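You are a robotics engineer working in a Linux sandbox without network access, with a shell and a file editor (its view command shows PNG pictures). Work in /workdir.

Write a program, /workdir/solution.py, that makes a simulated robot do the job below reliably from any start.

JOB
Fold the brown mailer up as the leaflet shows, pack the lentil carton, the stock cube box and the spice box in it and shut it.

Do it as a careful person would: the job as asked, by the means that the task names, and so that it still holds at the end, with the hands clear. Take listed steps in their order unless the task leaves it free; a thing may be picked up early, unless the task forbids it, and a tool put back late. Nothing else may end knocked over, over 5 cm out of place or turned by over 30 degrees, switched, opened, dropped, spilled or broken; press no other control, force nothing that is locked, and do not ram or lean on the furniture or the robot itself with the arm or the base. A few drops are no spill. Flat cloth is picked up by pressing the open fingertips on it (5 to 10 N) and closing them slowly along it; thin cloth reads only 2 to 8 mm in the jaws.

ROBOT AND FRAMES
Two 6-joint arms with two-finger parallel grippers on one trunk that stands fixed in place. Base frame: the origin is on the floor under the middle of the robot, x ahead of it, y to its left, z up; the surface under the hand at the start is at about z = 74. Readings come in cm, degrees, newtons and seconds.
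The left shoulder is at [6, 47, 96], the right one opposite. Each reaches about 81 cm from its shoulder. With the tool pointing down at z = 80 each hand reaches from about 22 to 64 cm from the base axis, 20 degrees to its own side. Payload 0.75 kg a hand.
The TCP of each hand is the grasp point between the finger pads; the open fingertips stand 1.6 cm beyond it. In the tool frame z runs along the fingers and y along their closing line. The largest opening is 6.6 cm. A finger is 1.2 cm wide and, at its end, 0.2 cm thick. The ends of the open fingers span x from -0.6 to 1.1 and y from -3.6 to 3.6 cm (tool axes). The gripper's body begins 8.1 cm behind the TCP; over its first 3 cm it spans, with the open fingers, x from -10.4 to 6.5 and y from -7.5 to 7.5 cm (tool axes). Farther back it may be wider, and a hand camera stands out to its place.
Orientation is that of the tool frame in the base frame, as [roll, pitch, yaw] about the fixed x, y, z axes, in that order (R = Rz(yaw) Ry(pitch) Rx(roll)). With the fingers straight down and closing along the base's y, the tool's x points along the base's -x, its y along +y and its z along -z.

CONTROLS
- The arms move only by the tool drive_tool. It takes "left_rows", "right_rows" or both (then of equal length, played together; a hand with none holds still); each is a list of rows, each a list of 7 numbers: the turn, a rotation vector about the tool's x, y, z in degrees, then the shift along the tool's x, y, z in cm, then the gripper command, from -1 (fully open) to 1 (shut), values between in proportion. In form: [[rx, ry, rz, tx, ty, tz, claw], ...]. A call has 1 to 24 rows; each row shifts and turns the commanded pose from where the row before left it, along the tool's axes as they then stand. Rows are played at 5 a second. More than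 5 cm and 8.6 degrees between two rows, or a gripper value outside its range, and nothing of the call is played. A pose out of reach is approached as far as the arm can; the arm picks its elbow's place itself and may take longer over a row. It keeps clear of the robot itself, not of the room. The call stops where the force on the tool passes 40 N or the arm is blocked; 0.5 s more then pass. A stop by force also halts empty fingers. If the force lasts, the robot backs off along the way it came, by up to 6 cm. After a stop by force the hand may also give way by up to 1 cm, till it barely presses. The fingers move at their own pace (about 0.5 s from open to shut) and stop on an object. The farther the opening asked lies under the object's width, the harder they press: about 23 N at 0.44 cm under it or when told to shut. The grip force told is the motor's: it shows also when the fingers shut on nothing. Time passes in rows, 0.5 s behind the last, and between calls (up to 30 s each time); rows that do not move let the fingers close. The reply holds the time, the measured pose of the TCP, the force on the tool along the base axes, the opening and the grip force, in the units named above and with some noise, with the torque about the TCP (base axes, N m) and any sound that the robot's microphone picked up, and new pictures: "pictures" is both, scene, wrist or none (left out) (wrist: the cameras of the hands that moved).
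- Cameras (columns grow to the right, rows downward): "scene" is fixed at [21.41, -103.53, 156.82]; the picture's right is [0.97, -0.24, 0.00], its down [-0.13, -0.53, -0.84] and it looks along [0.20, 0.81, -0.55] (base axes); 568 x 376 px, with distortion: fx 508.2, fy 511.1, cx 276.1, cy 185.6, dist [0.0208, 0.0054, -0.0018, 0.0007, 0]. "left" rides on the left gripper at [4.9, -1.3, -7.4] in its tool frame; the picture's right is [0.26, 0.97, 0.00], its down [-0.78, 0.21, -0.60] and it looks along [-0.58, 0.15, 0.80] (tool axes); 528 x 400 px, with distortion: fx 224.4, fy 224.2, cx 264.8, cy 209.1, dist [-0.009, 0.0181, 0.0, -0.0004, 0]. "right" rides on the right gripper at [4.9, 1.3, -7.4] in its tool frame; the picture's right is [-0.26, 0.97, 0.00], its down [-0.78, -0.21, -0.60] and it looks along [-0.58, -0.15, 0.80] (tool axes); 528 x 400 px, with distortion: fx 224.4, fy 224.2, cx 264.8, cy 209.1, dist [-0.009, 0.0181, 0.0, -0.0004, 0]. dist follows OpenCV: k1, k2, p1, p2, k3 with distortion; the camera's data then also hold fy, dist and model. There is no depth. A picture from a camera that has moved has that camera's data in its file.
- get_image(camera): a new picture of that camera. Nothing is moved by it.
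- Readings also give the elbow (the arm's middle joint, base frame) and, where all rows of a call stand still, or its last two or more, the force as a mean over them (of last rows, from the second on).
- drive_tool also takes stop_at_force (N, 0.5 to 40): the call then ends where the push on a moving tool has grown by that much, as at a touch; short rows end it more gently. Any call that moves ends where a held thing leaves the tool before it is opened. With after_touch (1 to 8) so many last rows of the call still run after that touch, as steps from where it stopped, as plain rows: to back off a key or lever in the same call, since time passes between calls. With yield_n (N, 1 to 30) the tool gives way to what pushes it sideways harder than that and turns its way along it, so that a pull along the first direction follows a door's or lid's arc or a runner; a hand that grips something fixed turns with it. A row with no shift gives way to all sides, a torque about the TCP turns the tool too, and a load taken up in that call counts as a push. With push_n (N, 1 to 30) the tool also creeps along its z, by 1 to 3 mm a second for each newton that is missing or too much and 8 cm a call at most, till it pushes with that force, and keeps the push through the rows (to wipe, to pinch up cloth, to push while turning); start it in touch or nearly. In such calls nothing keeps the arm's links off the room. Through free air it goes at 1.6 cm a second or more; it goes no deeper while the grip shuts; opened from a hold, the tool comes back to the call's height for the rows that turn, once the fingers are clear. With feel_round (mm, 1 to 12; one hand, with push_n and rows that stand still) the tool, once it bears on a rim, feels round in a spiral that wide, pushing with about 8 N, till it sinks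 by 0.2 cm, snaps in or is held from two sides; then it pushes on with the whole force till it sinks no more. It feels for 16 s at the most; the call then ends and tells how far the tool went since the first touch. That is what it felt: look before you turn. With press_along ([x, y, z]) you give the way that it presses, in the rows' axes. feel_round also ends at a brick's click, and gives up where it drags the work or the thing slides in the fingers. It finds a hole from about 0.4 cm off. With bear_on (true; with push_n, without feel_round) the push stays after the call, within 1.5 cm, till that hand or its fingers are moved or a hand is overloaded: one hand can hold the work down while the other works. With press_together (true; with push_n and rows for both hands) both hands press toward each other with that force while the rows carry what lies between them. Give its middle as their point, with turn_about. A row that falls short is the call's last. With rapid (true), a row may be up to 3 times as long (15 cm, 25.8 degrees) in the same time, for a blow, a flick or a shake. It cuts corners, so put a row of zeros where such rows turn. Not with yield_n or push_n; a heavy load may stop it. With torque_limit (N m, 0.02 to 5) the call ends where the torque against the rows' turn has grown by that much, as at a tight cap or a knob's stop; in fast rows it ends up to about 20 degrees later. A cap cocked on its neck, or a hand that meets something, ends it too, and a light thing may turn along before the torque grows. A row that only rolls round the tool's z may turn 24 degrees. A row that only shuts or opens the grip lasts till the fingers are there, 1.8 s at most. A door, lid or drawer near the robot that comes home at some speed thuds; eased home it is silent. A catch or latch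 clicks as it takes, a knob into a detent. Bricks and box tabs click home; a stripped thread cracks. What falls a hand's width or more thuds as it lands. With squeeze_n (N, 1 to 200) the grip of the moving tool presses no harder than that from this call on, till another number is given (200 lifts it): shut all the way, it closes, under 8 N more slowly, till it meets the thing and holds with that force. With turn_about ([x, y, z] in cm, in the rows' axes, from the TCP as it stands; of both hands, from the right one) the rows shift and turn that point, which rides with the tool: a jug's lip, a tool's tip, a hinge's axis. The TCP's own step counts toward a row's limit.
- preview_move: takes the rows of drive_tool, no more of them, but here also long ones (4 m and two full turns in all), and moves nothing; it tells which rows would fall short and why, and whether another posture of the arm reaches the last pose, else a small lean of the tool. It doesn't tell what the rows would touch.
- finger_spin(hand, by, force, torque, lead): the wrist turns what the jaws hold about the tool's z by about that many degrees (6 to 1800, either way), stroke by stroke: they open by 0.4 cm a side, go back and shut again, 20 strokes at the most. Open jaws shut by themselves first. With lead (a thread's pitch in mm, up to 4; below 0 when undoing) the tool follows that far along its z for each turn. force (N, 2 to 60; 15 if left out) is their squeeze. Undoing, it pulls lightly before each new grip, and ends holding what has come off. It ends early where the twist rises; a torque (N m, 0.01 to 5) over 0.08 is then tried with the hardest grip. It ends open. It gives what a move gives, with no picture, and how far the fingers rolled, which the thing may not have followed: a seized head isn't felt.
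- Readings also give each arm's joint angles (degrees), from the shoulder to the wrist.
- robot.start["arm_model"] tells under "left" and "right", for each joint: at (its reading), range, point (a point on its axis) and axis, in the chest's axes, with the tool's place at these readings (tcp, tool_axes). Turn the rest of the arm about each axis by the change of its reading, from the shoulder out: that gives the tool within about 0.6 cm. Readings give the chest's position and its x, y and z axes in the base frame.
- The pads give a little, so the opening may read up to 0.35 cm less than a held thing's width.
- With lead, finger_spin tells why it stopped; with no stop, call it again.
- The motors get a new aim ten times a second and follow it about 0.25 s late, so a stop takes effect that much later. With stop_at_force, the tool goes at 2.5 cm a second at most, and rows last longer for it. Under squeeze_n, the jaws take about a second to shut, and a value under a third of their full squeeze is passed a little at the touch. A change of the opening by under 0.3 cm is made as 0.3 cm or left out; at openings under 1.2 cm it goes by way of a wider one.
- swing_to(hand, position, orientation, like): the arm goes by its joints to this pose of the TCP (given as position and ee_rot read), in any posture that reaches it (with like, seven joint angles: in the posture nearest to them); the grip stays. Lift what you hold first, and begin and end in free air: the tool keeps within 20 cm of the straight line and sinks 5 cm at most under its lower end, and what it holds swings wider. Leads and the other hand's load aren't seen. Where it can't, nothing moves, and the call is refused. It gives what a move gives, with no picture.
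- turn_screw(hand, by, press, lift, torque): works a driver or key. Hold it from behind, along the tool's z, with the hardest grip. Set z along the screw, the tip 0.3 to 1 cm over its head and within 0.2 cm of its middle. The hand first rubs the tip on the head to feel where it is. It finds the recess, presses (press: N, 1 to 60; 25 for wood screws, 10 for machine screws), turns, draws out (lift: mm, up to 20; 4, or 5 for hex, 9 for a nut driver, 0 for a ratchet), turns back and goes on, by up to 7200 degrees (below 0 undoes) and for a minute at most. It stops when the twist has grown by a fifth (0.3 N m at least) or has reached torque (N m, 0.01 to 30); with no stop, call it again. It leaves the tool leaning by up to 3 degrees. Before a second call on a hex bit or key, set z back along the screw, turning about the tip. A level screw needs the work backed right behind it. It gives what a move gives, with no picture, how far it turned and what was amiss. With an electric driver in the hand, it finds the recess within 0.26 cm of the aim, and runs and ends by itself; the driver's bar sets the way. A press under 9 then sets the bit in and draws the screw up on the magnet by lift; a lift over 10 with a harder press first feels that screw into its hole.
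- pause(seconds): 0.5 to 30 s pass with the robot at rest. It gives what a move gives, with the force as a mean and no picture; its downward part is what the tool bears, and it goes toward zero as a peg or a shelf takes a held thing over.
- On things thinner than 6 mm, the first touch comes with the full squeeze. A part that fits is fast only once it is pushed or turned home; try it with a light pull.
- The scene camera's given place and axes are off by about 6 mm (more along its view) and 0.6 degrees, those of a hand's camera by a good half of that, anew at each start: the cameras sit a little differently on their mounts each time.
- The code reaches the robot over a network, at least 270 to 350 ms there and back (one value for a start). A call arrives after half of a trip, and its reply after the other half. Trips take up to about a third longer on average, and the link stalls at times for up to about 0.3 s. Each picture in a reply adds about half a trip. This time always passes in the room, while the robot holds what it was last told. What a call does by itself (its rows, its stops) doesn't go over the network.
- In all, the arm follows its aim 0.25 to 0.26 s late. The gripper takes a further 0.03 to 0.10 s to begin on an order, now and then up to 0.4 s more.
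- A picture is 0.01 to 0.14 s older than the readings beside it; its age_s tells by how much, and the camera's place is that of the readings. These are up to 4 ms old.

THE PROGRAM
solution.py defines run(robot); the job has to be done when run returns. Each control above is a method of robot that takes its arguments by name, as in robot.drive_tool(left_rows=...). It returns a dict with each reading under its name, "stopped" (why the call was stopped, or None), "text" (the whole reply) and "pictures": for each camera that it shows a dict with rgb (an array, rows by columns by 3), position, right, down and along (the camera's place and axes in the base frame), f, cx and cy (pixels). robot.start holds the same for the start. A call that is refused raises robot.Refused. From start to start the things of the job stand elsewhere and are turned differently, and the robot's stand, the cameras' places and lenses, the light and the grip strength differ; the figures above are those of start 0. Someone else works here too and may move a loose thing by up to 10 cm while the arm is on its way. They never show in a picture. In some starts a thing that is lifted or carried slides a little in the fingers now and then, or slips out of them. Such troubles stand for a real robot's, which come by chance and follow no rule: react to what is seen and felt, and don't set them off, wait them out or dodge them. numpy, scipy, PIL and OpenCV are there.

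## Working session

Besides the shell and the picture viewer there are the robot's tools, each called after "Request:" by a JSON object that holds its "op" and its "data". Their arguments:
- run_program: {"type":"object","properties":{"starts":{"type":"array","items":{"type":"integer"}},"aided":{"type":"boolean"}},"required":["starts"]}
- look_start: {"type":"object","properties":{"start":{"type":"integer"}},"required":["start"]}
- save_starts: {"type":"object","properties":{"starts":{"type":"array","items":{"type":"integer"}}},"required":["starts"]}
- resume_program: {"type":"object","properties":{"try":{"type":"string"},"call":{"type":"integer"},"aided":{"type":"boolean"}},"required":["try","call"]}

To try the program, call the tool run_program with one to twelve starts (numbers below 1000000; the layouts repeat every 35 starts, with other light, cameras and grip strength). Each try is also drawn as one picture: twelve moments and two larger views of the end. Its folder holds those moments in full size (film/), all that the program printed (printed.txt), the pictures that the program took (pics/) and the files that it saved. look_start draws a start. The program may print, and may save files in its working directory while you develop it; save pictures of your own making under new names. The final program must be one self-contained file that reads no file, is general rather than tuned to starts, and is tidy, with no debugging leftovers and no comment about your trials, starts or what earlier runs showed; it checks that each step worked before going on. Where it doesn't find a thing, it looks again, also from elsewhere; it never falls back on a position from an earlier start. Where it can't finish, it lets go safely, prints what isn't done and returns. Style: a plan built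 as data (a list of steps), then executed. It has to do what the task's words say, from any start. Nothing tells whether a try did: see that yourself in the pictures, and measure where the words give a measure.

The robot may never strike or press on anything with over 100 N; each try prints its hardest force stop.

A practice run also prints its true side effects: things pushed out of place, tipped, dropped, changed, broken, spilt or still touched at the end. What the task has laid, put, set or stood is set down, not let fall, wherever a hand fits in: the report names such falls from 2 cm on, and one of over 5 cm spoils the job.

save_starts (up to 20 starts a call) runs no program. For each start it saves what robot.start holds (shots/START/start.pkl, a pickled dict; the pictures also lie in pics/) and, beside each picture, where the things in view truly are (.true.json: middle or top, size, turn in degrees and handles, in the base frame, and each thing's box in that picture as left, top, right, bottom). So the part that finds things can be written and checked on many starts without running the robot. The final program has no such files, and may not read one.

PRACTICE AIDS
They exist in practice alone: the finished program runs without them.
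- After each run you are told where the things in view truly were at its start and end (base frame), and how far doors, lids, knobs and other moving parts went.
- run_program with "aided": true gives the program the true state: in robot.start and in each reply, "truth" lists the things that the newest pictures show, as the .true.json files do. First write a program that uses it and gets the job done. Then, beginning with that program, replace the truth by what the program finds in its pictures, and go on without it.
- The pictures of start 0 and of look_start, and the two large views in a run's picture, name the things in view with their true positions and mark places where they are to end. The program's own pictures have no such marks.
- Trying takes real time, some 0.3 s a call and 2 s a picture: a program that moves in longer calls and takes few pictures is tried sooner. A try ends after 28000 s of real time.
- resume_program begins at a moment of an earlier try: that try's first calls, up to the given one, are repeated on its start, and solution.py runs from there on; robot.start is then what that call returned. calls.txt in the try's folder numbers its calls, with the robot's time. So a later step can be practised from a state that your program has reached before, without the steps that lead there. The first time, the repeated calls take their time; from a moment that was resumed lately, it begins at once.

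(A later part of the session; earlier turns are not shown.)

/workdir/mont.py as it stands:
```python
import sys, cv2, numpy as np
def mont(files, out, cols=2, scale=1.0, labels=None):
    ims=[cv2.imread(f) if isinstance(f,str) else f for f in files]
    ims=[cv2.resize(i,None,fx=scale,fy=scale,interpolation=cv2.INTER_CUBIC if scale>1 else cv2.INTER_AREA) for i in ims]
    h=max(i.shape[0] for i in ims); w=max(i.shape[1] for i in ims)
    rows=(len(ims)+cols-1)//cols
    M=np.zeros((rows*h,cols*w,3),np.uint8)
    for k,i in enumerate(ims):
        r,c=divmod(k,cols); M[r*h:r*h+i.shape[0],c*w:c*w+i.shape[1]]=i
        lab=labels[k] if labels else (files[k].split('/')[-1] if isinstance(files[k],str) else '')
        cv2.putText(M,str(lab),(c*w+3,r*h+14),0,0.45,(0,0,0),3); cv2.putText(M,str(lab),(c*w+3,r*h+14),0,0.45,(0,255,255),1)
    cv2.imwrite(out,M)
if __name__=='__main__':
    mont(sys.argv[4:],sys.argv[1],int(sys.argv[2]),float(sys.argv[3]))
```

```bash
cd /workdir; cat src/k_plan.py; cat src/g_track.py
```

```text
# ---------------------------------------------------------------- the plan

class Step(NamedTuple):
    """What to do, how to tell that it worked, and how far (cm, degrees) the mailer may lie from its place for it."""
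    words: str
    action: Callable
    arguments: tuple
    check: Callable
    tries: int = 3
    slack: tuple = (4, 15)


def folded(**ranges):
    """A check that these creases stand at angles within (least, usual, most)."""
    ranges = {name.replace("_", " "): angles for name, angles in ranges.items()}

    def check(cell, extra=()):
        look(cell, {name: usual for name, (_, usual, _) in ranges.items()}, extra)
        return all(least <= cell.angles[name] <= most for name, (least, _, most) in ranges.items())
    return check


def creased(name, **ranges):
    """A check for a crease that shows badly in pictures, so that the fingers must also have felt it give."""
    return lambda cell: folded(**ranges)(cell) and name in cell.felt


def turned_in(name):
    """A check of this side's ears, with one more picture from where the front one is not seen on edge."""
    def check(cell):
        cell.hands[name].swing(cell.hands[name].at((2, -22, 14), (100, 15, 0)))
        return folded(**{f"{name} {wall} ear": TURNED_IN for wall in ("front", "back")})(cell, [cell.picture(name)])
    return check


def wing_in(name):
    """A check of this wing, with one more picture from the front, where it would stick out if it were not in."""
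    def check(cell):
        make_ready(cell.hands[name])
        cell.hands[name].swing(cell.hands[name].at((-7, -9, 17), (0, 0, 0)))
        return folded(**{f"{name} wing": WING_IN})(cell, [cell.picture(name)]) and f"{name} wing" in cell.felt
    return check


def placed(place, distance=1.3, angle=3):
    def check(cell):
        look(cell)
        return near(cell.box, on_table(*place), distance, angle)
    return check


def is_locked(cell):
    """Whether both sides stand; from then on the box's body is known to be square and its lid upright."""
    if not folded(left_outer=SQUARE, right_outer=SQUARE)(cell):
        return False
    cell.angles = {name: 90 for name in PANELS if name.endswith(("front", "back", "ear", "outer", "top", "inner"))}
    cell.angles["lid"] = 0
    cell.locked = set(cell.angles)
    return True


def is_shut(cell):
    """Whether the lid was felt to come home and has stayed down, with no flap sticking out in front."""
    look(cell, {"lid": 90, "flap": 90})
    return "shut" in cell.felt and cell.angles["lid"] > 84 and cell.angles["lid"] + cell.angles["flap"] > 140


def goods_steps(words, action, check, goods):
    return [Step(words.format(good.name), action, (good,), partial(check, good=good), 4) for good in goods]


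# Where the mailer has to lie for the hands to reach: x, y and turn in the base frame.
FIRST_PLACE, SECOND_PLACE, THIRD_PLACE, PACKING_PLACE = (33.8, 1.5, 14), (42.2, 3.8, 1), (41.5, 10.5, 0), (38.5, 1, 0)
CLOSE = (1.7, 6)

# Least, usual and most angle of a crease.
LIFTED, STANDING, TURNED_IN, SQUARE = (10, 16, 40), (70, 83, 100), (55, 93, 120), (80, 90, 98)
RIM_TOP, RIM_INSIDE, WING_IN = (50, 88, 120), (60, 92, 145), (42, 95, 130)

PLAN = [
    Step("find the blank", survey, (), is_surveyed),
    *goods_steps("set the {} aside", set_aside, is_aside, GOODS),
    Step("slide the blank between the hands", drag_blank, (FIRST_PLACE,), placed(FIRST_PLACE), 7),
    Step("lift the right side's edge", lift_edge, ("right", 0, -21.97, 42), folded(right_inner=LIFTED), 5, CLOSE),
    Step("lift the right front ear", lift_edge, ("right", -8.6, -15.03, 40), folded(right_front_ear=LIFTED), 5, CLOSE),
    Step("lift the left side's edge", lift_edge, ("left", 0, -21.97, 42), folded(left_inner=LIFTED), 5, CLOSE),
    Step("lift the left back ear", lift_edge, ("left", 8.6, -15.03, 37), folded(left_back_ear=LIFTED), 5, CLOSE),
    Step("raise the back wall", raise_wall, ("left", "back", 28, ((-3, 0), (70, 35, 0), 5)),
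         folded(back=STANDING, lid=(-15, 0, 15), left_back_ear=(-40, 0, 40), right_back_ear=(-40, -10, 40)), 3, CLOSE),
    Step("slide the blank outward", drag_blank, (SECOND_PLACE,), placed(SECOND_PLACE), 7),
    Step("raise the front wall", raise_wall, ("right", "front", 5, ((-1.2, -1), (82, 20, 0), 3.6)),
         folded(front=STANDING, left_front_ear=(-40, -5, 40), right_front_ear=(-40, 0, 40))),
    Step("fold the right ears in", fold_ears, ("right",), turned_in("right")),
    Step("fold the left ears in", fold_ears, ("left",), turned_in("left")),
    Step("push the walls upright", square_walls, (), folded(front=(76, 88, 98), back=SQUARE)),
    Step("roll the left side in", roll_side, ("left",),
         creased("left tabs", left_outer=SQUARE, left_top=RIM_TOP, left_inner=RIM_INSIDE), 4),
    Step("slide the box to the left", slide_box, (THIRD_PLACE,), placed(THIRD_PLACE, 1.5, 4), 4),
    Step("roll the right side in", roll_side, ("right",),
         creased("right tabs", right_outer=SQUARE, right_top=RIM_TOP, right_inner=RIM_INSIDE), 4),
    Step("press the sides home", seat_sides, (), is_locked),
    Step("slide the box between the hands", slide_box, (PACKING_PLACE,), placed(PACKING_PLACE), 4),
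    *goods_steps("pack the {}", pack, is_packed, (LENTILS, STOCK)),
    Step("make room between them", make_gap, (), has_gap),
    *goods_steps("pack the {}", pack, is_packed, (SPICE,)),
    Step("make room for the wings", close_up, (), has_room_for_wings, 6),
    Step("crease the tuck flap", bend_flap, (), creased("flap", flap=(45, FLAP_REST, 75))),
    Step("fold the left wing in", fold_wing, ("left",), wing_in("left")),
    Step("fold the right wing in", fold_wing, ("right",), wing_in("right")),
    Step("set the box straight", slide_box, (PACKING_PLACE,), placed(PACKING_PLACE, 1.5, 4), 4),
    Step("shut the lid", shut_lid, (), is_shut, 4, (1.7, 4.5)),
]


def lower_load(hand):
    """Brings a good that is still in the fingers down till it rests on something."""
    good, hand.holds = hand.holds, None
    if good and hand.arm.width > good.width - 1:
        hand.go(hand.here((0.65 - hand.fingertip(Y)[2]) * Z, pace=0.5), stop_at_force=10)


def back_off(cell):
    """Lets go of everything and draws both hands back into free air, the one that holds the mailer down last."""
    for hand in sorted(cell.hands.values(), key=lambda hand: hand.name not in cell.moved):
        if hand.is_clear:
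            continue
        for move in (lambda: lower_load(hand),
                     lambda: hand.go(hand.here(opening=WIDEST), squeeze_n=200),
                     lambda: hand.go(hand.here(0.5 * Z, pace=0.5), hand.here(0.5 * Z, back=7)),
                     lambda: hand.go(hand.here((0, -4, max(0, 13 - hand.fingertip(Y)[2]))))):
            with suppress(Failed, cell.robot.Refused):
                move()


def carry_out(cell, step, placing=None):
    """Does a step till its check passes; returns what was amiss if it never does.

    If the mailer has left its place meanwhile, the last step that placed it is done again first.
    """
    trouble = None
    for _ in range(step.tries):
        if placing and not near(cell.box, on_table(*placing.arguments[0]), *step.slack):
            carry_out(cell, placing)
        trouble = "it does not look right"
        try:
            step.action(cell, *step.arguments)
        except (Failed, cell.robot.Refused) as error:
            trouble = str(error)
            back_off(cell)
        try:
            if step.check(cell):
                return None
        except (Failed, cell.robot.Refused) as error:
            trouble = str(error)
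            back_off(cell)
    return trouble


def run(robot):
    cell, placing = Cell(robot), None
    for number, step in enumerate(PLAN):
        places = step.action in (drag_blank, slide_box)
        trouble = carry_out(cell, step, None if places else placing)
        if trouble:
            print(f"Could not {step.words}: {trouble}.")
            print("Not done: " + "; ".join(left.words for left in PLAN[number:]) + ".")
            return
        placing = step if places else placing
    print("The mailer is folded, packed and shut.")


# ---------------------------------------------------------------- following the mailer as it is folded

RIMS = {name: np.concatenate([np.linspace([*a, CARD / 2], [*b, CARD / 2], 1 + int(np.hypot(*np.subtract(b, a)) / 3),
                                          endpoint=False) for a, b in zip(panel[3], np.roll(panel[3], -1, axis=0))])
        for name, panel in PANELS.items()}
RIM_ENDS = np.cumsum([len(rim) for rim in RIMS.values()])[:-1]


def mailer_rims(box, angles):
    frames = panel_frames(angles)
    return box.out(np.concatenate([frames[name].out(rim) for name, rim in RIMS.items()]))


def mailer_mask(picture, rims, shrink=1):
    """The pixels that the mailer covers, in the picture shrunk by that factor."""
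    mask = np.zeros(picture.grey[::shrink, ::shrink].shape, np.uint8)
    for rim in np.split(np.round(16 / shrink * picture.project(rims)).astype(np.int32), RIM_ENDS):
        cv2.fillPoly(mask, [rim], 1, shift=4)
    return mask


def rough_fit(pictures, box, angles, doubts):
    """Climbs to the place and angles that cover most brown; very doubtful angles are tried over their whole range."""
    names = list(doubts)
    spread = np.r_[2.0, 2.0, 6.0, [doubts[name] for name in names]]
    start = np.r_[0.0, 0.0, 0.0, [angles.get(name, 0.0) for name in names]]

    browns = [picture.brown[::2, ::2] * (2 * np.linalg.norm(picture.frame.p - box.p) / picture.focal[0]) ** 2
              for picture in pictures]

    def score(x):
        rims = mailer_rims(box.shifted(*x[:3]), {**angles, **dict(zip(names, x[3:]))})
        fit = sum(brown[mailer_mask(picture, rims, 2) > 0].sum() for picture, brown in zip(pictures, browns))
        return fit - 1.5 * np.minimum(((x - start) / spread) ** 2, 3).sum()

    best, x = score(start), start
    for scale in (2, 1, 1, 0.5, 0.25):
        for _ in range(5):
            before = best
            for index, step in enumerate(scale * np.r_[1.5, 1.5, 4, np.full(len(names), 6)]):
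                values = [x[index] - step, x[index] + step]
                if spread[index] >= 25 and scale >= 1:
                    values = np.arange(-10, 111, 8)
                elif index >= 3 and scale > 1:
                    values = []
                for value in values:
                    trial = np.r_[x[:index], value, x[index + 1:]]
                    result = score(trial)
                    if result > best:
                        best, x = result, trial
            if best < before + 2:
                break
    return box.shifted(*x[:3]), {**angles, **dict(zip(names, x[3:]))}


def fine_fit(pictures, box, angles, expected, doubts):
    """Fits the place and the angles to the edges against the background; also tells what share of them fits."""
    names = list(doubts)
    count = 3 + len(names)
    wobble = [[0.12] * 3 + [0.35] * 3 if picture.hand else [0.05] * 3 + [0.04] * 3 for picture in pictures]
    spread = np.concatenate([[1.0, 1.0, 3.0], [doubts[name] for name in names], *wobble])
    prior = np.zeros(len(spread))
    prior[3:count] = [expected.get(name, 0.0) for name in names]
    x = np.zeros(len(spread))
    x[3:count] = [angles.get(name, 0.0) for name in names]
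    cameras = [picture.frame for picture in pictures]

    def unpack(x):
        return box.shifted(*x[:3]), {**angles, **dict(zip(names, x[3:count]))}, [
            camera.nudged(six) for camera, six in zip(cameras, x[count:].reshape(-1, 6))]

    def gaps(x):
        place, folds, frames = unpack(x)
        panels, result = panel_frames(folds), []
        for picture, frame, (owners, flat, seen, normal, _) in zip(pictures, frames, edges):
            points = flat.copy()
            for name in set(owners):
                points[owners == name] = panels[name].out(flat[owners == name])
            result.append(((picture.project(place.out(points), frame) - seen) * normal).sum(axis=1))
        return np.concatenate(result)

    for reach in (4.0, 2.5, 2.0):
        place, folds, frames = unpack(x)
        edges, scale = [], []
        for picture, frame in zip(pictures, frames):
            size = 3 if picture.hand else 1
            edges.append(measure_skyline(picture, place, folds, reach * size, frame))
            scale += [0.3 * reach * size] * len(edges[-1][0])
        scale = np.array(scale)
        for _ in range(2):
            weight = 1 / (scale * (1 + (gaps(x) / scale) ** 2))
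            x, _ = least_squares(lambda x: np.r_[gaps(x) * weight, (x - prior) / spread], x, 1)
    place, folds, _ = unpack(x)
    return place, folds, (abs(gaps(x)) < scale).sum() / max(80, sum(edge[4] for edge in edges))


READY = [((-7, -21, 15), (75, 10, 0)), ((-3, -25, 11), (95, 30, 0)), ((-8, -13, 21), (30, 0, 0))]


def make_ready(hand, number=0):
    """Takes a hand that is in free air to where its camera sees the mailer."""
    centre = on_table(np.clip(hand.cell.box.p[0], 32, 42), np.clip(hand.cell.box.p[1], -4, 8), 0)
    goal = hand.at(*READY[number], WIDEST, frame=centre)
    hand.swing(goal)
    if hand.arm.opening < WIDEST:
        hand.go(goal)


def look(cell, expected=None, extra=()):
    """Finds the mailer's place and folds anew; the folds in `expected` have just been worked on."""
    angles = {**cell.angles, **(expected or {})}
    doubts = {name: 30 if name in (expected or {}) else 4 for name in angles if name not in cell.locked}
    for number in range(len(READY)):
        for hand in cell.hands.values():
            make_ready(hand, number)
        pictures = [*map(cell.picture, ("scene", *HANDS)), *extra]
        for x, y in ((0, 0), (7, 0), (-7, 0), (0, 7), (0, -7)):
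            box, folds = rough_fit(pictures, cell.box.shifted(x, y, 0), angles, doubts)
            box, folds, share = fine_fit(pictures, box, folds, angles, doubts)
            if share > 0.5:
                cell.box, cell.angles = box, folds
                return
    raise Failed("the mailer cannot be made out")
```

```bash
cd /workdir; cat src/e_cell.py; cat src/d_arm.py
```

```text
# ---------------------------------------------------------------- moving and looking

class Stopped(Failed):
    """A move ended early."""


class Goal(NamedTuple):
    """Where the fingertips are to be, how far open, how fast they go there (cm a row) and their push (N)."""
    tip: Frame
    opening: float = None
    pace: float = 2.5
    push: np.ndarray = np.zeros(3)


class Cell:
    """The robot, with its estimates of its own errors and of where the mailer is."""

    def __init__(self, robot):
        self.robot = robot
        self.reply = robot.start
        self.arms = {hand: Arm(hand, robot.start) for hand in HANDS}
        self.hands = {hand: Hand(self, hand) for hand in HANDS}
        self.scene = given_frame(robot.start["pictures"]["scene"])
        self.gains = {camera: camera_gains(data) for camera, data in robot.start["pictures"].items()}
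        self.box = on_table(0, 0, 0)
        self.angles = {}  # of the creases
        self.locked = set()  # creases whose angles are known without looking
        self.felt = set()  # what the fingers or the microphone have confirmed
        self.goods = {}  # where each was last seen or put
        self.inside = []  # the goods last seen in the mailer
        self.views = []  # for the calibration
        self.clicks = 0  # of tabs going home
        self.moved = ()  # the hands of the last move

    def take(self, reply):
        self.clicks += "".join(re.findall("heard: .*", reply.get("text", ""))).count("click")
        if "left_position" in reply:
            self.reply = reply
            for arm in self.arms.values():
                arm.read(reply)
        return reply

    def picture(self, camera):
        data = self.take(self.robot.get_image(camera=camera))["pictures"][camera]
        if camera == "scene":
            return Picture(data, self.scene, gains=self.gains[camera])
        arm = self.arms[camera]
        return Picture(data, arm.true_tool(arm.joints) @ arm.mount, camera, arm.joints, self.gains[camera])

    def planned_tip(self, hand):
        arm = self.arms[hand]
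        return arm.true_tool(arm.aim) @ TIP

    def sample_paths(self, paths):
        """One (tip, opening, push) a row for each hand.

        The hands pass their n-th goals together, and wait at sharp corners, which the trailing arm would cut.
        """
        rows = {hand: [] for hand in paths}
        last = {hand: (self.planned_tip(hand), self.arms[hand].opening, self.arms[hand].push) for hand in paths}
        speeds = np.zeros((len(paths), 3))
        for index in range(max(map(len, paths.values()))):
            goals = {hand: path[min(index, len(path) - 1)] for hand, path in paths.items()}
            count = 1
            for hand, goal in goals.items():
                tip, _, push = last[hand]
                swing = np.linalg.norm(rotvec(tip.R.T @ goal.tip.R)) / min(7.0, 2 + 3 * goal.pace)
                travel = np.linalg.norm(goal.tip.p - tip.p) / goal.pace
                count = max(count, int(np.ceil(max(travel, swing, np.linalg.norm(goal.push - push) / 3) - 1e-6)))
            before, speeds = speeds, np.array([goal.tip.p - last[hand][0].p for hand, goal in goals.items()]) / count
            jolt = np.minimum(np.linalg.norm(speeds - before, axis=1), 1.4 * np.linalg.norm(before, axis=1)).max()
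            for hand, goal in goals.items():
                tip, opening, push = last[hand]
                rows[hand] += [last[hand]] * int(jolt / 1.3)
                last[hand] = (goal.tip, opening if goal.opening is None else goal.opening, goal.push)
                rows[hand] += [(tip.toward(goal.tip, share), last[hand][1], push + share * (goal.push - push))
                               for share in np.arange(1, count + 1) / count]
        return rows

    def play(self, commands, carrying=False, **options):
        """Sends the hands through these commanded (frame, opening) pairs.

        Card may slide out of the fingers on the way, which stops both arms; they then go on as they were told.
        """
        slips = 0
        while any(commands.values()):
            rows = {hand + "_rows": [self.arms[hand].row_to(*command) for command in frames[:24]]
                    for hand, frames in commands.items()}
            reply = self.take(self.robot.drive_tool(pictures="none", **rows, **options))
            played = 24
            if reply["stopped"] or "out of reach" in reply["text"]:
                slid = re.search(r"row (\d+).*held thing left", reply["stopped"] or "")
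                slips += 1
                if carrying or not slid or slips > 20:
                    self.forget_aims()
                    raise Stopped(reply["stopped"] or "a pose was out of reach")
                played = int(slid.group(1)) - 1
                for hand, arm in self.arms.items():
                    try:
                        self.command(hand, commands[hand][played][0] if hand in commands else arm.command, arm.joints)
                    except self.robot.Refused:
                        arm.command = arm.command_for(arm.joints, 0, np.zeros(3))
            commands = {hand: frames[played:] for hand, frames in commands.items()}

    def command(self, hand, frame, like):
        """Goes there by the joints, which also tells exactly what pose the arm is commanded to.

        A refusal is not taken as final at once, since the robot seeks its way anew each time.
        """
        for last_try in (False, False, False, True):
            try:
                reply = self.take(self.robot.swing_to(hand=hand, position=frame.p.tolist(),
                                                      orientation=roll_pitch_yaw(frame.R),
                                                      like=np.insert(like, 2, 0).tolist()))
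                if "held thing left" not in (reply["stopped"] or ""):
                    break
            except self.robot.Refused:
                if last_try:
                    raise
        self.arms[hand].command = frame
        if reply["stopped"]:
            self.forget_aims()
            raise Stopped(reply["stopped"])

    def move(self, settle=0, **given):
        """Moves through a list of goals for each hand named, leading each joint by its friction."""
        paths = {hand: given.pop(hand) for hand in HANDS if hand in given}
        commands, ends, self.moved = {}, {}, tuple(paths)
        for hand, rows in self.sample_paths(paths).items():
            arm, commands[hand] = self.arms[hand], []
            joints, lag = arm.aim, arm.lag
            for tip, opening, push in rows:
                new, miss = arm.joints_for(tip, joints)
                if miss > 0.5:
                    raise Failed(f"the {hand} hand cannot reach {np.round(tip.p, 1)}")
                joints, lag = new, arm.lead(lag, joints, new)
                commands[hand].append((arm.command_for(joints, lag, push), opening))
            ends[hand] = (joints, lag, push)
        for hand, end in ends.items():
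            self.arms[hand].aim, self.arms[hand].lag, self.arms[hand].push = end
        self.play(commands, **given)
        if settle:
            self.settle(paths, settle)

    def swing(self, hand, tip, wrist=1):
        """Goes there through free air, in the posture with the wrist bent that way."""
        arm = self.arms[hand]
        joints = arm.posture_for(tip, wrist)
        if joints is None:
            raise Failed(f"the {hand} hand cannot reach {np.round(tip.p, 1)}")
        lag = arm.lead(0, arm.joints, joints)
        self.command(hand, arm.command_for(joints, lag, np.zeros(3)), joints)
        arm.aim, arm.lag, arm.push = joints, lag, np.zeros(3)

    def forget_aims(self):
        """After a stop both arms are told to stay where they are."""
        for arm in self.arms.values():
            arm.aim, arm.lag, arm.push = arm.joints, np.zeros(6), np.zeros(3)
            arm.command = arm.command_for(arm.aim, arm.lag, arm.push)

    def settle(self, hands, tolerance):
        """Pushes the joints that friction has left short of their aim."""
        for _ in range(5):
            commands = {}
            for hand in hands:
                arm = self.arms[hand]
                if self.hands[hand].shortfall > tolerance:
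                    short, friction = arm.aim - arm.joints, arm.friction(arm.aim)
                    leading = np.sign(short) * arm.lag > 0.6 * friction
                    pushed = np.where(leading, arm.lag + short, 0.85 * np.sign(short) * friction)
                    arm.lag = np.clip(np.where(abs(short) > 0.04, pushed, arm.lag), -friction - 1, friction + 1)
                    commands[hand] = [(arm.command_for(arm.aim, arm.lag, arm.push), arm.opening)]
            if not commands:
                return
            self.play(commands)


def tool_axes(pointing, camera_side):
    """The tool's axes with the fingers pointing that way and the hand camera toward that side."""
    z = unit(pointing)
    y = unit(np.cross(z, camera_side))
    return np.array([np.cross(y, z), y, z]).T


def posture(heading, lean=0.0, roll=0.0):
    """Fingers leaning by `lean` toward `heading` with the camera behind them, then rolled about themselves."""
    return rot_z(heading) @ rot_y(-lean) @ np.diag([-1.0, 1, -1]) @ rot_z(roll)


MIRROR = np.diag([1.0, -1, 1])


class Hand:
    """One hand at the mailer.  Poses are written for the right hand and mirrored for the left."""

    def __init__(self, cell, name):
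        self.cell, self.name, self.arm = cell, name, cell.arms[name]
        self.mirror = np.eye(3) if name == "right" else MIRROR
        self.holds = None

    @property
    def other(self):
        return self.cell.hands["left" if self.name == "right" else "right"]

    def at(self, p, axes, opening=None, pace=2.5, push=(0, 0, 0), finger=None, frame=None):
        """A goal in the mailer's frame for the point between the tips, or for the tip that lies toward `finger`."""
        frame = frame or self.cell.box
        R = axes if np.ndim(axes) == 2 else posture(*axes)
        if finger is not None:
            p = p - np.sign(R[:, 1] @ finger) * R[:, 1] * opening / 2
        tip = Frame(self.mirror @ p, self.mirror @ R @ self.mirror)
        return Goal(frame @ tip, opening, pace, frame.R @ self.mirror @ push)

    def here(self, shift=(0, 0, 0), opening=None, pace=2.5, push=(0, 0, 0), back=0.0):
        """A goal next to the present aim: shifted in the mailer's axes, and drawn back along the fingers."""
        tip, axes = self.cell.planned_tip(self.name), self.cell.box.R @ self.mirror
        return Goal(Frame(tip.p + axes @ shift - back * tip.R[:, 2], tip.R), opening, pace, axes @ push)

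    def fingertip(self, finger):
        """Where in the mailer's frame the tip is that lies toward `finger`."""
        tip = self.cell.box.inverse() @ self.arm.tip
        side = np.sign(tip.R[:, 1] @ self.mirror @ finger)
        return self.mirror @ tip.out(side * Y * self.arm.width / 2)

    @property
    def is_over_box(self):
        return (abs(self.cell.box.into(self.arm.tip.p)) < (8, 13, 14)).all()

    @property
    def is_clear(self):
        """Whether the hand is empty and well away from the table and the mailer."""
        _, y, z = self.fingertip(Y)
        return not self.holds and z > 10 and y < -18

    @property
    def held_up(self):
        """How far above their aim the fingertips stand."""
        return self.arm.tip.p[2] - self.cell.planned_tip(self.name).p[2]

    @property
    def shortfall(self):
        return np.linalg.norm(self.arm.tip.p - self.cell.planned_tip(self.name).p)

    def can_reach(self, goal):
        """Whether the robot, which keeps its hands well off its own body, would go there from here."""
        arm = self.arm
        joints, _ = arm.joints_for(goal.tip, arm.aim)
        step = arm.command.inverse() @ arm.command_for(joints, arm.lead(arm.lag, arm.aim, joints), goal.push)
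        reply = self.cell.robot.preview_move(**{self.name + "_rows": [np.r_[rotvec(step.R), step.p, 1].tolist()]})
        return "short by" not in reply["text"]

    def go(self, *goals, **options):
        self.cell.move(**{self.name: goals}, **options)

    def swing(self, goal, wrist=1):
        self.cell.swing(self.name, goal.tip, wrist)


def both(cell, path, **options):
    """Moves both hands along the same path, mirrored."""
    cell.move(**{name: path(hand) for name, hand in cell.hands.items()}, **options)


# ---------------------------------------------------------------- arms

JOINTS = [0, 1, 3, 4, 5, 6]  # the readings that belong to joints that move
TIP = Frame([0.4, 0, 1.68])  # the point between the fingertips, in the tool's frame
WIDEST = 6.6

# How the soft joints behave: degrees, degrees for each cm of the hand's lever, and N cm for each degree.
FRICTION = vec(0.15, 0, 0.38, 0.17, 0.21, 0.12)
FRICTION_PER_LEVER = vec(0, 0.0165, 0, 0, 0, 0)
SAG_PER_LEVER = vec(0, 0.022, 0.016, 0.047, 0.025, 0)
STIFFNESS = vec(110, 670, 575, 200, 95, 26)


def read_frame(reply, hand):
    roll, pitch, yaw = reply[hand + "_ee_rot"]
    return Frame(reply[hand + "_position"], rot_z(yaw) @ rot_y(pitch) @ rot_x(roll))


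def roll_pitch_yaw(R):
    return np.degrees([np.arctan2(R[2, 1], R[2, 2]), -np.arcsin(R[2, 0]), np.arctan2(R[1, 0], R[0, 0])]).tolist()


class Arm:
    """The kinematics of one arm, and what has been learnt about how far its readings are off."""

    def __init__(self, hand, start):
        model = start["arm_model"][hand]
        chest = Frame(start["chest position"], nearest_rotation(np.array(start["chest axes"]).T))
        self.hand = hand
        self.rest = np.array(model["at"])[JOINTS]
        self.limits = np.array(model["range"])[JOINTS]
        self.points = chest.out(np.array(model["point"])[JOINTS])
        self.axes = unit(np.array(model["axis"])[JOINTS] @ chest.R.T)
        self.rest_tool = chest @ Frame(model["tcp"], nearest_rotation(np.array(model["tool_axes"]).T))
        self.errors = np.zeros(12)
        self.joints = self.rest
        self.read(start)
        self.mount = self.nominal(self.joints).inverse() @ given_frame(start["pictures"][hand])
        self.command = read_frame(start, hand)
        self.aim = self.joints.copy()
        self.lag = np.zeros(6)
        self.push = np.zeros(3)
        self.opening = WIDEST

    def read(self, reply):
        guess = np.array(reply[self.hand + "_joint angles"])[JOINTS]
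        exact, _ = self.solve(read_frame(reply, self.hand), guess)
        self.joints = exact if abs(exact - guess).max() < 1 else guess
        self.width = reply[self.hand + "_width"]
        self.force = np.array(reply[self.hand + "_wrist_force"])

    def chain(self, joints):
        frame, points, axes = Frame(), [], []
        for point, axis, angle in zip(self.points, self.axes, joints - self.rest):
            points.append(frame.out(point))
            axes.append(frame.R @ axis)
            R = turn(axis * angle)
            frame = frame @ Frame(point - R @ point, R)
        return frame @ self.rest_tool, np.array(points), np.array(axes)

    def nominal(self, joints):
        return self.chain(joints)[0]

    def solve(self, tool, joints):
        """Joint angles near the given ones that put the tool there, and by how much they miss."""
        for _ in range(60):
            now, points, axes = self.chain(joints)
            miss = np.r_[tool.p - now.p, 20 * np.radians(rotvec(tool.R @ now.R.T))]
            if np.linalg.norm(miss) < 0.003:
                break
            J = np.r_[np.cross(axes, now.p - points).T, 20 * axes.T]
            step = np.degrees(np.linalg.solve(J.T @ J + 0.3 * np.eye(6), J.T @ miss))
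            joints = np.clip(joints + step * min(1, 15 / abs(step).max()), *self.limits.T)
        return joints, np.linalg.norm(miss)

    def levers(self, joints):
        """The lever of the hand's weight about each joint."""
        tool, points, axes = self.chain(joints)
        return (np.cross(tool.out([0, 0, -10]) - points, [0, 0, -1]) * axes).sum(axis=1)

    def friction(self, joints):
        """By how much each joint trails its command."""
        return FRICTION + FRICTION_PER_LEVER * abs(self.levers(joints))

    def lead(self, lag, joints, new):
        """How far the command has to be ahead of each joint after this step."""
        friction = self.friction(new)
        return np.clip(lag + 8 * (new - joints), -friction, friction)

    def slip(self, joints, errors):
        """True minus read joint angles: an offset for each, and a sag that grows with the lever of the hand."""
        sag = np.zeros(6)
        sag[[1, 2, 4]] = errors[6:9] * self.levers(joints)[[1, 2, 4]] / (50, 30, 10)
        return errors[:6] + sag

    def true_tool(self, joints, errors=None):
        errors = self.errors if errors is None else errors
        return self.nominal(joints + self.slip(joints, errors)) @ Frame(errors[9:12])

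    def joints_for(self, tip, like):
        """The readings, close to the given ones, at which the fingertips truly stand there."""
        true, miss = self.solve(tip @ TIP.inverse() @ Frame(-self.errors[9:12]), like + self.slip(like, self.errors))
        return true - self.slip(true - self.errors[:6], self.errors), miss

    def posture_for(self, tip, wrist=1):
        """Readings for that pose with the wrist bent the usual way (1) or the other way (-1), if there are any."""
        for roll in (0, -120, 120):
            joints, miss = self.joints_for(tip, vec(35, 30, 110, 30 if wrist > 0 else -90, 45 * wrist, roll))
            if miss < 0.1 and joints[4] * wrist > 0:
                return joints
        return None

    def margin(self, tip):
        """How many degrees that pose lies from the joints' limits and from a straight or twisted wrist."""
        joints = self.posture_for(tip)
        if joints is None:
            return -1
        return min(joints[4], 135 - abs(joints[3]), *(joints - self.limits[:, 0]), *(self.limits[:, 1] - joints))

    def command_for(self, joints, lag, push):
        """The pose to ask for, so that the soft joints come to these angles and the tips push with that force."""
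        tool, points, axes = self.chain(joints)
        give = np.cross(axes, tool.out(TIP.p) - points) @ push / STIFFNESS
        return self.nominal(joints + lag - SAG_PER_LEVER * self.levers(joints) + give)

    def row_to(self, frame, opening):
        """The row of drive_tool that takes the command there, or as far as one row may."""
        step = self.command.inverse() @ frame
        spin = rotvec(step.R)
        share = min(1, 8.5 / max(np.linalg.norm(spin), 1e-9), 4.9 / max(np.linalg.norm(step.p), 1e-9))
        self.command, self.opening = self.command.nudged(share * np.r_[step.p, spin]), opening
        return np.r_[share * spin, share * step.p, np.clip(1 - 2 * opening / WIDEST, -1, 1)].tolist()

    @property
    def tip(self):
        return self.true_tool(self.joints) @ TIP
```

```bash
cd /workdir; cat src/dev.py; cat build.sh; cat exp.py; ls runs | tail -5; ls runs/091* | head -30
```

```text
# ================= dev harness
import pickle, traceback, base64, zlib, io
np.set_printoptions(linewidth=200, suppress=True, precision=1)
LOG = []; LINES = []; STATE = None; FIRST = 0; LAST = 99; HOOK = None; PRECHECK = ()
LONG = {'front wall':'front','back wall':'back','lid':'lid','tuck flap':'flap'}; SHORT = {'front':'F','back':'B','lid':'lid','flap':'flap'}
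for _h in HANDS:
    for _a,_b,_c in (('front ear','fe','front ear'),('back ear','be','back ear'),('outer wall','o','outer'),('wall top','t','top'),('inner wall','i','inner'),('lid wing','w','wing')):
        SHORT[_h+' '+_c]=_h[0].upper()+_b; LONG[_h+' '+_a]=_h+' '+_c
def note(*a): LINES.append(' '.join(map(str,a)))
class Counted:
    def __init__(s,robot,n): s.r,s.n,s.start,s.Refused,s.T,s.tag=robot,n,robot.start,robot.Refused,{},''
    def __getattr__(s,k):
        f=getattr(s.r,k)
        def g(**a):
            try: r=f(**a)
            except s.Refused as e: s.n+=1; note('    refused',k,str(e)[:150]); raise
            s.n+=1; i=r['text'].find('heard:')
            if i>=0: note('    #',s.n,r['text'][i:i+60].split('\n')[0])
            if r.get('stopped'): note('    #',s.n,'STOP',r['stopped'][:62],[f.name+':'+str(f.lineno) for f in traceback.extract_stack()[-7:-1] if f.name not in('go','move','play','both','counted')][-1:])
            if k=='preview_move':
                if 'short by' in r['text'] or 'PREV' in TRACE: note('    #',s.n,'PREVIEW',r['text'][:300])
                return r
            if 'out of reach' in r['text']: note('    #',s.n,'REACH',[l[:420] for l in r['text'].split('\n') if 'reach' in l],r.get('left_joint angles'),r.get('right_joint angles'))
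            s.T.update(truth_of(r)); s.last=r
            return r
        return g
def truth_of(reply): return {t['name']:t for t in reply.get('truth',[])}
def true_box(T):
    m=T.get('brown mailer')
    if not m: return None
    ys=[m['yaw']+90]
    for k,off in (('front wall',-90),('back wall',90),('left outer wall',0),('right outer wall',180)):
        t=T.get('brown mailer '+k)
        if t and 'axis' in t: ys.append((np.degrees(np.arctan2(t['axis'][1],t['axis'][0]))+off-ys[0]+180)%360-180+ys[0])
    return on_table(*m['centre'][:2],np.mean(ys))
def true_angles(T): return {v:T['brown mailer '+k]['now'] for k,v in LONG.items() if 'brown mailer '+k in T}
_picture=Cell.picture
def picture(cell,camera):
    pic=_picture(cell,camera); r=cell.robot.last; d=dict(r['pictures'][camera])
    d['rgb']=cv2.imencode('.png',np.asarray(d['rgb'],np.uint8))[1]
    LOG.append(dict(n=cell.robot.n,tag=cell.robot.tag,by=traceback.extract_stack()[-2].name,cam=camera,data=d,frame=(pic.frame.p,pic.frame.R),box=cell.box and (cell.box.p,cell.box.R),truth=truth_of(r),angles=dict(cell.angles),
        gauge=(cell.gauge.p,cell.gauge.R) if hasattr(cell,'gauge') else None,tips={h:(a.tip.p,a.tip.R,a.width) for h,a in cell.arms.items()}))
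    return pic
Cell.picture=picture
_look,_fine,_fit_good,_calibrate=look,fine_fit,fit_good,calibrate
SHARES=[]
def fine_fit(*a):
    r=_fine(*a); SHARES.append(round(float(r[2]),2)); return r
def look(cell,expected=None,extra=()):
    cell.robot.T={}; SHARES.clear(); n=len(LOG)-len(extra)
    try: return _look(cell,expected,extra)
    finally:
        for l in LOG[n:]: l['expected']=expected or {}; l['result']=(cell.box.p,cell.box.R,dict(cell.angles))
        T=cell.robot.T; b=true_box(T); A=true_angles(T); s=f'  look {cell.box.p[:2]} {cell.box.yaw:.1f} q{SHARES}'
        if b is not None:
            if not hasattr(cell,'gauge') or cell.robot.tag.startswith('0'): cell.gauge=cell.box@b.inverse(); s+=f' gauge {cell.gauge.out(b.p)[:2]-b.p[:2]} {cell.gauge.yaw:.1f}'
            e=(cell.gauge@b).inverse()@cell.box; s+=f' err {e.p[:2]} {e.yaw:.1f}'+(f" TILT {T['brown mailer']['tilt']}" if T['brown mailer']['tilt'] else '')
        for n in SHORT:
            est=cell.angles.get(n,0)
            if n in (expected or {}) or abs(A.get(n,est)-est)>5: s+=f" {SHORT[n]}={est:.0f}"+(f"/{A[n]:.0f}" if n in A else '')
        note(s)
def fit_good(cell,picture,good,guess):
    p,share=_fit_good(cell,picture,good,guess); t=LOG[-1]['truth'].get(good.name); s=f'  {good.name[:5]} {(picture.hand or "scene")[0]} {p.p[:2]} {p.yaw:.0f} s{share:.2f}'
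    if p.p[2]>TABLE+0.1: q=cell.box.inverse()@p; s+=f' in {q.p[:2]} {q.yaw:.0f}'
    if t and hasattr(cell,'gauge'): e=(cell.gauge@on_table(*t['centre'][:2],t['yaw']+90)).inverse()@p; s+=f" err {e.p[:2]} {(e.yaw+90)%180-90:.0f}"+(f" TILT {t['tilt']} z{t['centre'][2]}" if t['tilt'] else '')
    note(s); return p,share
def show(cell,tag,cams=('scene',)):
    cell.robot.T={}; old,cell.robot.tag=cell.robot.tag,tag
    for c in cams: cell.picture(c)
    T=cell.robot.T; b=true_box(T); cell.robot.tag=old
    note(f'   [{tag}]',*((f'{(cell.box.inverse()@cell.gauge@b).p[:2]} {(cell.box.inverse()@cell.gauge@b).yaw:.1f} t{T["brown mailer"]["tilt"]}',) if b is not None else ()),*[f'{SHORT[n]}={a:.0f}' for n,a in true_angles(T).items() if abs(a-cell.angles.get(n,0))>3],
      '|',*[f"{h[0]} {cell.box.into(a.tip.p)} e{cell.box.R.T@(a.tip.p-cell.planned_tip(h).p)} w{a.width} F{a.force.round(0)}" for h,a in cell.arms.items() if a.tip.p[2]<86 or h in cams])
def checkpoint(cell,name):
    d={k:v for k,v in cell.__dict__.items() if k not in('robot','reply','hands','goods','inside')}; d['goods']={g.name:p for g,p in cell.goods.items()}
    class P(pickle.Pickler):
        def persistent_id(s,o):
            if isinstance(o,(Frame,Arm)): return (type(o).__name__,o.__dict__)
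    with open(f'state_{name}.pkl','wb') as f: P(f).dump((cell.robot.n,name,d))
def restore(robot,blob):
    global FIRST
    class U(pickle.Unpickler):
        def persistent_load(s,p):
            o=object.__new__(globals()[p[0]]); o.__dict__.update(p[1]); return o
    n,FIRST,d=U(io.BytesIO(zlib.decompress(base64.b64decode(blob)))).load()
    cell=object.__new__(Cell); cell.locked=set(); cell.felt=set(); cell.inside=[]; cell.__dict__.update(d); cell.robot=Counted(robot,n); cell.reply=robot.start; cell.take(robot.start)
    cell.hands={h:Hand(cell,h) for h in HANDS}; cell.goods={g:d['goods'][g.name] for g in GOODS if g.name in d['goods']}
    return cell
_look_inside=look_inside
def look_inside(cell,goods):
    cell.robot.T={}; SHARES.clear()
    n=len(LINES)
    try: return _look_inside(cell,goods)
    finally:
        b=true_box(cell.robot.T); LOG[-1]['result']=(cell.box.p,cell.box.R,dict(cell.angles)); s=''
        fits=[l for l in LINES[n:] if re.match(r'  \w{5} r ',l)]; LINES[n:]=[l for l in LINES[n:] if l not in fits]+[max(fits[i:i+3],key=lambda l:float(re.search(r' s(\S+)',l[8:])[1])) for i in range(0,len(fits),3)]
        if b is not None: e=(cell.gauge@b).inverse()@cell.box; s=f'err {e.p[:2]} {e.yaw:.1f}'
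        note(f'  inside q{SHARES} {s}',*[f'{g.name[:2]} {corners_in_box(cell,g)[:,1].min():.1f}..{corners_in_box(cell,g)[:,1].max():.1f}' for g in goods])
_back_off=back_off
def back_off(cell):
    import sys; note('  FAILED:',str(sys.exc_info()[1])[:100]); show(cell,'fail',('scene',*HANDS)); _back_off(cell)
_move=Cell.move; TRACE=set()
MOVES=[]
def move(cell,**k):
    hs=[h for h in HANDS if h in k]
    if 'split' in TRACE and len(hs)==1 and len(k[hs[0]])>1 and any(f.name in TRACE for f in traceback.extract_stack()):
        for g in k[hs[0]]: move(cell,**{**k,hs[0]:[g]})
        return
    try: _move(cell,**k)
    finally:
        if cell.box is not None: MOVES.append(f"#{cell.robot.n} "+' '.join(f'{f.name}:{f.lineno}' for f in [f for f in traceback.extract_stack() if f.name not in('go','move','both')][-1:])+' '+' '.join(f"{h[0]} {cell.box.into(a.tip.p)} e{cell.box.R.T@(a.tip.p-cell.planned_tip(h).p)} r{np.linalg.norm(rotvec(a.tip.R.T@cell.planned_tip(h).R)):.0f} w{a.width} F{(cell.box.R.T@a.force).round(0)}" for h,a in cell.arms.items() if h in k or a.push.any()))
    f=[f for f in traceback.extract_stack() if f.name in TRACE]
    if f: show(cell,f'{f[-1].name[:4]}{f[-1].lineno}',('scene',*[h for h in HANDS if h in k and 'cams' in TRACE]))
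Cell.move=move
def run(robot):
    cell=restore(robot,STATE) if STATE else Cell(Counted(robot,0)); result='done'
    try:
        if HOOK: HOOK(cell)
        for number,step in enumerate(PLAN):
            if not FIRST<=number<=LAST: continue
            checkpoint(cell,number); cell.robot.tag=f'{number}'; note(f'{number} {step.words} #{cell.robot.n}')
            if number in PRECHECK:
                keep=cell.box,dict(cell.angles); n=len(LINES); ok=step.check(cell); cell.box,cell.angles=keep; LINES[n:]=['  PRE %s '%ok+l for l in LINES[n:]]
            def counted(cell,*a,f=step.action): note('  try'); return f(cell,*a)
            places=step.action in (drag_blank,slide_box); placing=[p for p in PLAN[:number] if p.action in (drag_blank,slide_box)]
            trouble=carry_out(cell,step._replace(action=counted),placing[-1] if placing and not places else None)
            if trouble: result=f'FAILED at {number} {step.words}: {trouble}'; break
        else: checkpoint(cell,LAST+1); note(f'end #{cell.robot.n}')
    except Exception: result='CRASH '+traceback.format_exc()[-900:]
    print(result); note(result)
    pickle.dump(LOG,open('log.pkl','wb')); open('moves.txt','w').write('\n'.join(MOVES)+'\n'); open('dev.txt','w').write('\n'.join(LINES)+'\n')
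#!/bin/bash
# build.sh [final | [state.pkl]] ; exp.py holds dev settings
cd /workdir
if [ "$1" = final ]; then cat src/[a-z]_*.py > solution.py; else
cat src/[a-z]_*.py src/dev.py exp.py > solution.py
if [ -n "$1" ]; then python3 -c "
import base64,zlib
print();print('STATE=',base64.b64encode(zlib.compress(open('$1','rb').read())))" >> solution.py; fi; fi
python3 -c "import ast;ast.parse(open('solution.py').read())"
TRACE={'tuck_flap','shut_lid'}
_show=show
def show(cell,tag,cams=()): _show(cell,tag,('scene',*[c for c in cams if c!='scene' and tag=='fail']))
091_start1040
091_start1042
091_start1043
091_start1044
091_start1045
runs/091_start1029:
calls.txt
film
film.png
pics
printed.txt
solution.py

runs/091_start1034:
calls.txt
film
film.png
pics
printed.txt
solution.py

runs/091_start1035:
calls.txt
film
film.png
pics
printed.txt
solution.py

runs/091_start1036:
calls.txt
film
film.png
pics
printed.txt
```

```bash
cd /workdir/runs/091_start1038; ls film pics | tr '\n' ' '; echo; cat printed.txt; awk 'NR>=545 && NR<=605' calls.txt | cut -c1-260
```

```text
film: 00_0s.png 01_59s.png 02_114s.png 03_208s.png 04_365s.png 05_479s.png 06_648s.png 07_810s.png 08_987s.png 09_1123s.png 10_1164s.png 11_1220s.png  pics: 000_left.json 000_left.png 000_right.json 000_right.png 000_scene.json 000_scene.png 001_left.json 001_left.png 002_right.json 002_right.png 003_scene.json 003_scene.png 004_left.json 004_left.png 005_right.json 005_right.png 010_left.json 010_left.png 011_right.json 011_right.png 013_left.json 013_left.png 014_right.json 014_right.png 017_left.json 017_left.png 018_right.json 018_right.png 020_left.json 020_left.png 021_right.json 021_right.png 024_left.json 024_left.png 025_right.json 025_right.png 030_scene.json 030_scene.png 031_left.json 031_left.png 032_right.json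 032_right.png 033_scene.json 033_scene.png 036_left.json 036_left.png 039_left.json 039_left.png 053_scene.json 053_scene.png 054_scene.json 054_scene.png 057_left.json 057_left.png 060_left.json 060_left.png 079_scene.json 079_scene.png 080_scene.json 080_scene.png 084_right.json 084_right.png 088_right.json 088_right.png 104_scene.json 104_scene.png 117_scene.json 117_scene.png 118_left.json 118_left.png 119_right.json 119_right.png 134_scene.json 134_scene.png 135_left.json 135_left.png 136_right.json 136_right.png 156_scene.json 156_scene.png 157_left.json 157_left.png 158_right.json 158_right.png 176_scene.json 176_scene.png 177_left.json 177_left.png 178_right.json 178_right.png 195_scene.json 195_scene.png 196_left.json 196_left.png 197_right.json 197_right.png 215_scene.json 215_scene.png 216_left.json 216_left.png 217_right.json 217_right.png 241_scene.json 241_scene.png 242_left.json 242_left.png 243_right.json 243_right.png 253_scene.json 253_scene.png 254_left.json 254_left.png 255_right.json 255_right.png 266_scene.json 266_scene.png 267_left.json 267_left.png 268_right.json 268_right.png 294_scene.json 294_scene.png 295_left.json 295_left.png 296_right.json 296_right.png 311_right.json 311_right.png 316_scene.json 316_scene.png 317_left.json 317_left.png 318_right.json 318_right.png 336_left.json 336_left.png 341_scene.json 341_scene.png 342_left.json 342_left.png 343_right.json 343_right.png 357_scene.json 357_scene.png 358_left.json 358_left.png 359_right.json 359_right.png 398_scene.json 398_scene.png 399_left.json 399_left.png 400_right.json 400_right.png 409_scene.json 409_scene.png 410_left.json 410_left.png 411_right.json 411_right.png 445_scene.json 445_scene.png 446_left.json 446_left.png 447_right.json 447_right.png 454_scene.json 454_scene.png 455_left.json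 455_left.png 456_right.json 456_right.png 465_scene.json 465_scene.png 466_left.json 466_left.png 467_right.json 467_right.png 468_scene.json 468_scene.png 470_left.json 470_left.png 473_left.json 473_left.png 475_left.json 475_left.png 490_right.json 490_right.png 492_scene.json 492_scene.png 494_left.json 494_left.png 497_left.json 497_left.png 499_left.json 499_left.png 517_right.json 517_right.png 544_right.json 544_right.png 546_scene.json 546_scene.png 549_right.json 549_right.png 554_right.json 554_right.png 561_right.json 561_right.png 563_right.json 563_right.png 565_scene.json 565_scene.png 568_right.json 568_right.png 575_right.json 575_right.png 587_right.json 587_right.png 589_right.json 589_right.png 595_right.json 595_right.png 597_right.json 597_right.png 610_right.json 610_right.png 612_right.json 612_right.png 621_scene.json 621_scene.png 622_left.json 622_left.png 623_right.json 623_right.png 626_scene.json 626_scene.png 627_left.json 627_left.png 628_right.json 628_right.png 631_scene.json 631_scene.png 632_left.json 632_left.png 633_right.json 633_right.png 642_scene.json 642_scene.png 643_left.json 643_left.png 644_right.json 644_right.png 645_scene.json 645_scene.png 648_right.json 648_right.png 650_right.json 650_right.png 661_right.json 661_right.png 663_right.json 663_right.png 
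Could not pack the spice box: the spice box is not between the fingers.
Not done: pack the spice box; make room for the wings; crease the tuck flap; fold the left wing in; fold the right wing in; set the box straight; shut the lid.
545 1099.3 s get_image
546 1104.1 s drive_tool
547 1105.2 s swing_to
548 1108.2 s drive_tool
549 1109.9 s drive_tool
550 1111.0 s drive_tool
551 1111.3 s get_image
552 1112.8 s drive_tool
553 1113.2 s get_image
554 1115.1 s drive_tool
555 1116.6 s drive_tool
556 1118.4 s drive_tool
557 1121.1 s drive_tool
558 1123.0 s drive_tool
559 1124.2 s drive_tool
560 1125.4 s drive_tool
561 1127.4 s drive_tool
562 1128.9 s drive_tool
563 1130.9 s drive_tool
564 1132.5 s drive_tool
565 1132.9 s get_image
566 1134.9 s drive_tool
567 1135.2 s get_image
568 1137.3 s drive_tool
569 1139.0 s drive_tool
570 1140.2 s drive_tool
571 1141.3 s drive_tool
572 1143.0 s drive_tool
573 1144.3 s drive_tool
574 1146.5 s swing_to
575 1148.8 s swing_to
576 1149.2 s get_image
577 1149.7 s get_image
578 1150.2 s get_image
579 1153.2 s swing_to
580 1155.2 s swing_to
581 1155.5 s get_image
582 1156.2 s get_image
583 1156.8 s get_image
584 1160.7 s swing_to
585 1163.3 s swing_to
586 1163.7 s get_image
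587 1164.2 s get_image
588 1164.8 s get_image
589 1169.1 s drive_tool
590 1171.2 s drive_tool
591 1176.5 s drive_tool
592 1179.3 s drive_tool
593 1181.3 s swing_to
594 1183.2 s drive_tool
595 1185.2 s swing_to
596 1186.7 s drive_tool
597 1187.0 s get_image
598 1187.5 s get_image
599 1188.3 s get_image
600 1189.0 s get_image
601 1191.4 s swing_to
602 1192.9 s drive_tool
603 1193.2 s get_image
604 1194.9 s drive_tool
605 1195.3 s get_image
```

```bash
cd /workdir/runs/091_start1038; python3 ../../mont.py /tmp/m.png 3 1.0 pics/544_right.png pics/546_scene.png pics/549_right.png pics/554_right.png pics/561_right.png pics/565_scene.png pics/568_right.png pics/575_right.png pics/587_right.png film/09_1123s.png film/10_1164s.png pics/621_scene.png; awk 'NR>=498 && NR<=546' calls.txt | cut -c1-100 | tr '\n' ';'
```

```text
498 1030.1 s drive_tool;499 1031.4 s drive_tool;500 1031.8 s get_image;501 1036.5 s drive_tool;502 1037.0 s get_image;503 1039.2 s swing_to;504 1040.6 s drive_tool;505 1041.0 s get_image;506 1042.5 s drive_tool;507 1043.6 s drive_tool;508 1044.6 s drive_tool;509 1045.7 s drive_tool;510 1046.1 s get_image;511 1047.5 s drive_tool;512 1049.2 s drive_tool;513 1050.4 s drive_tool;514 1052.2 s swing_to;515 1055.2 s drive_tool;516 1057.1 s drive_tool;517 1057.5 s get_image;518 1059.7 s drive_tool;519 1060.1 s get_image;520 1064.7 s drive_tool;521 1065.1 s get_image;522 1067.0 s swing_to;523 1068.3 s drive_tool;524 1068.6 s get_image;525 1070.1 s drive_tool;526 1071.2 s drive_tool;527 1072.2 s drive_tool;528 1073.2 s drive_tool;529 1074.2 s drive_tool;530 1075.3 s drive_tool;531 1075.7 s get_image;532 1077.5 s drive_tool;533 1079.0 s drive_tool;534 1081.0 s drive_tool;535 1086.2 s drive_tool;536 1087.9 s drive_tool;537 1089.0 s drive_tool;538 1090.1 s drive_tool;539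 1092.0 s drive_tool;540 1093.2 s drive_tool;541 1095.3 s drive_tool;542 1096.5 s drive_tool;543 1096.8 s get_image;544 1098.9 s drive_tool;545 1099.3 s get_image;546 1104.1 s drive_tool;
```

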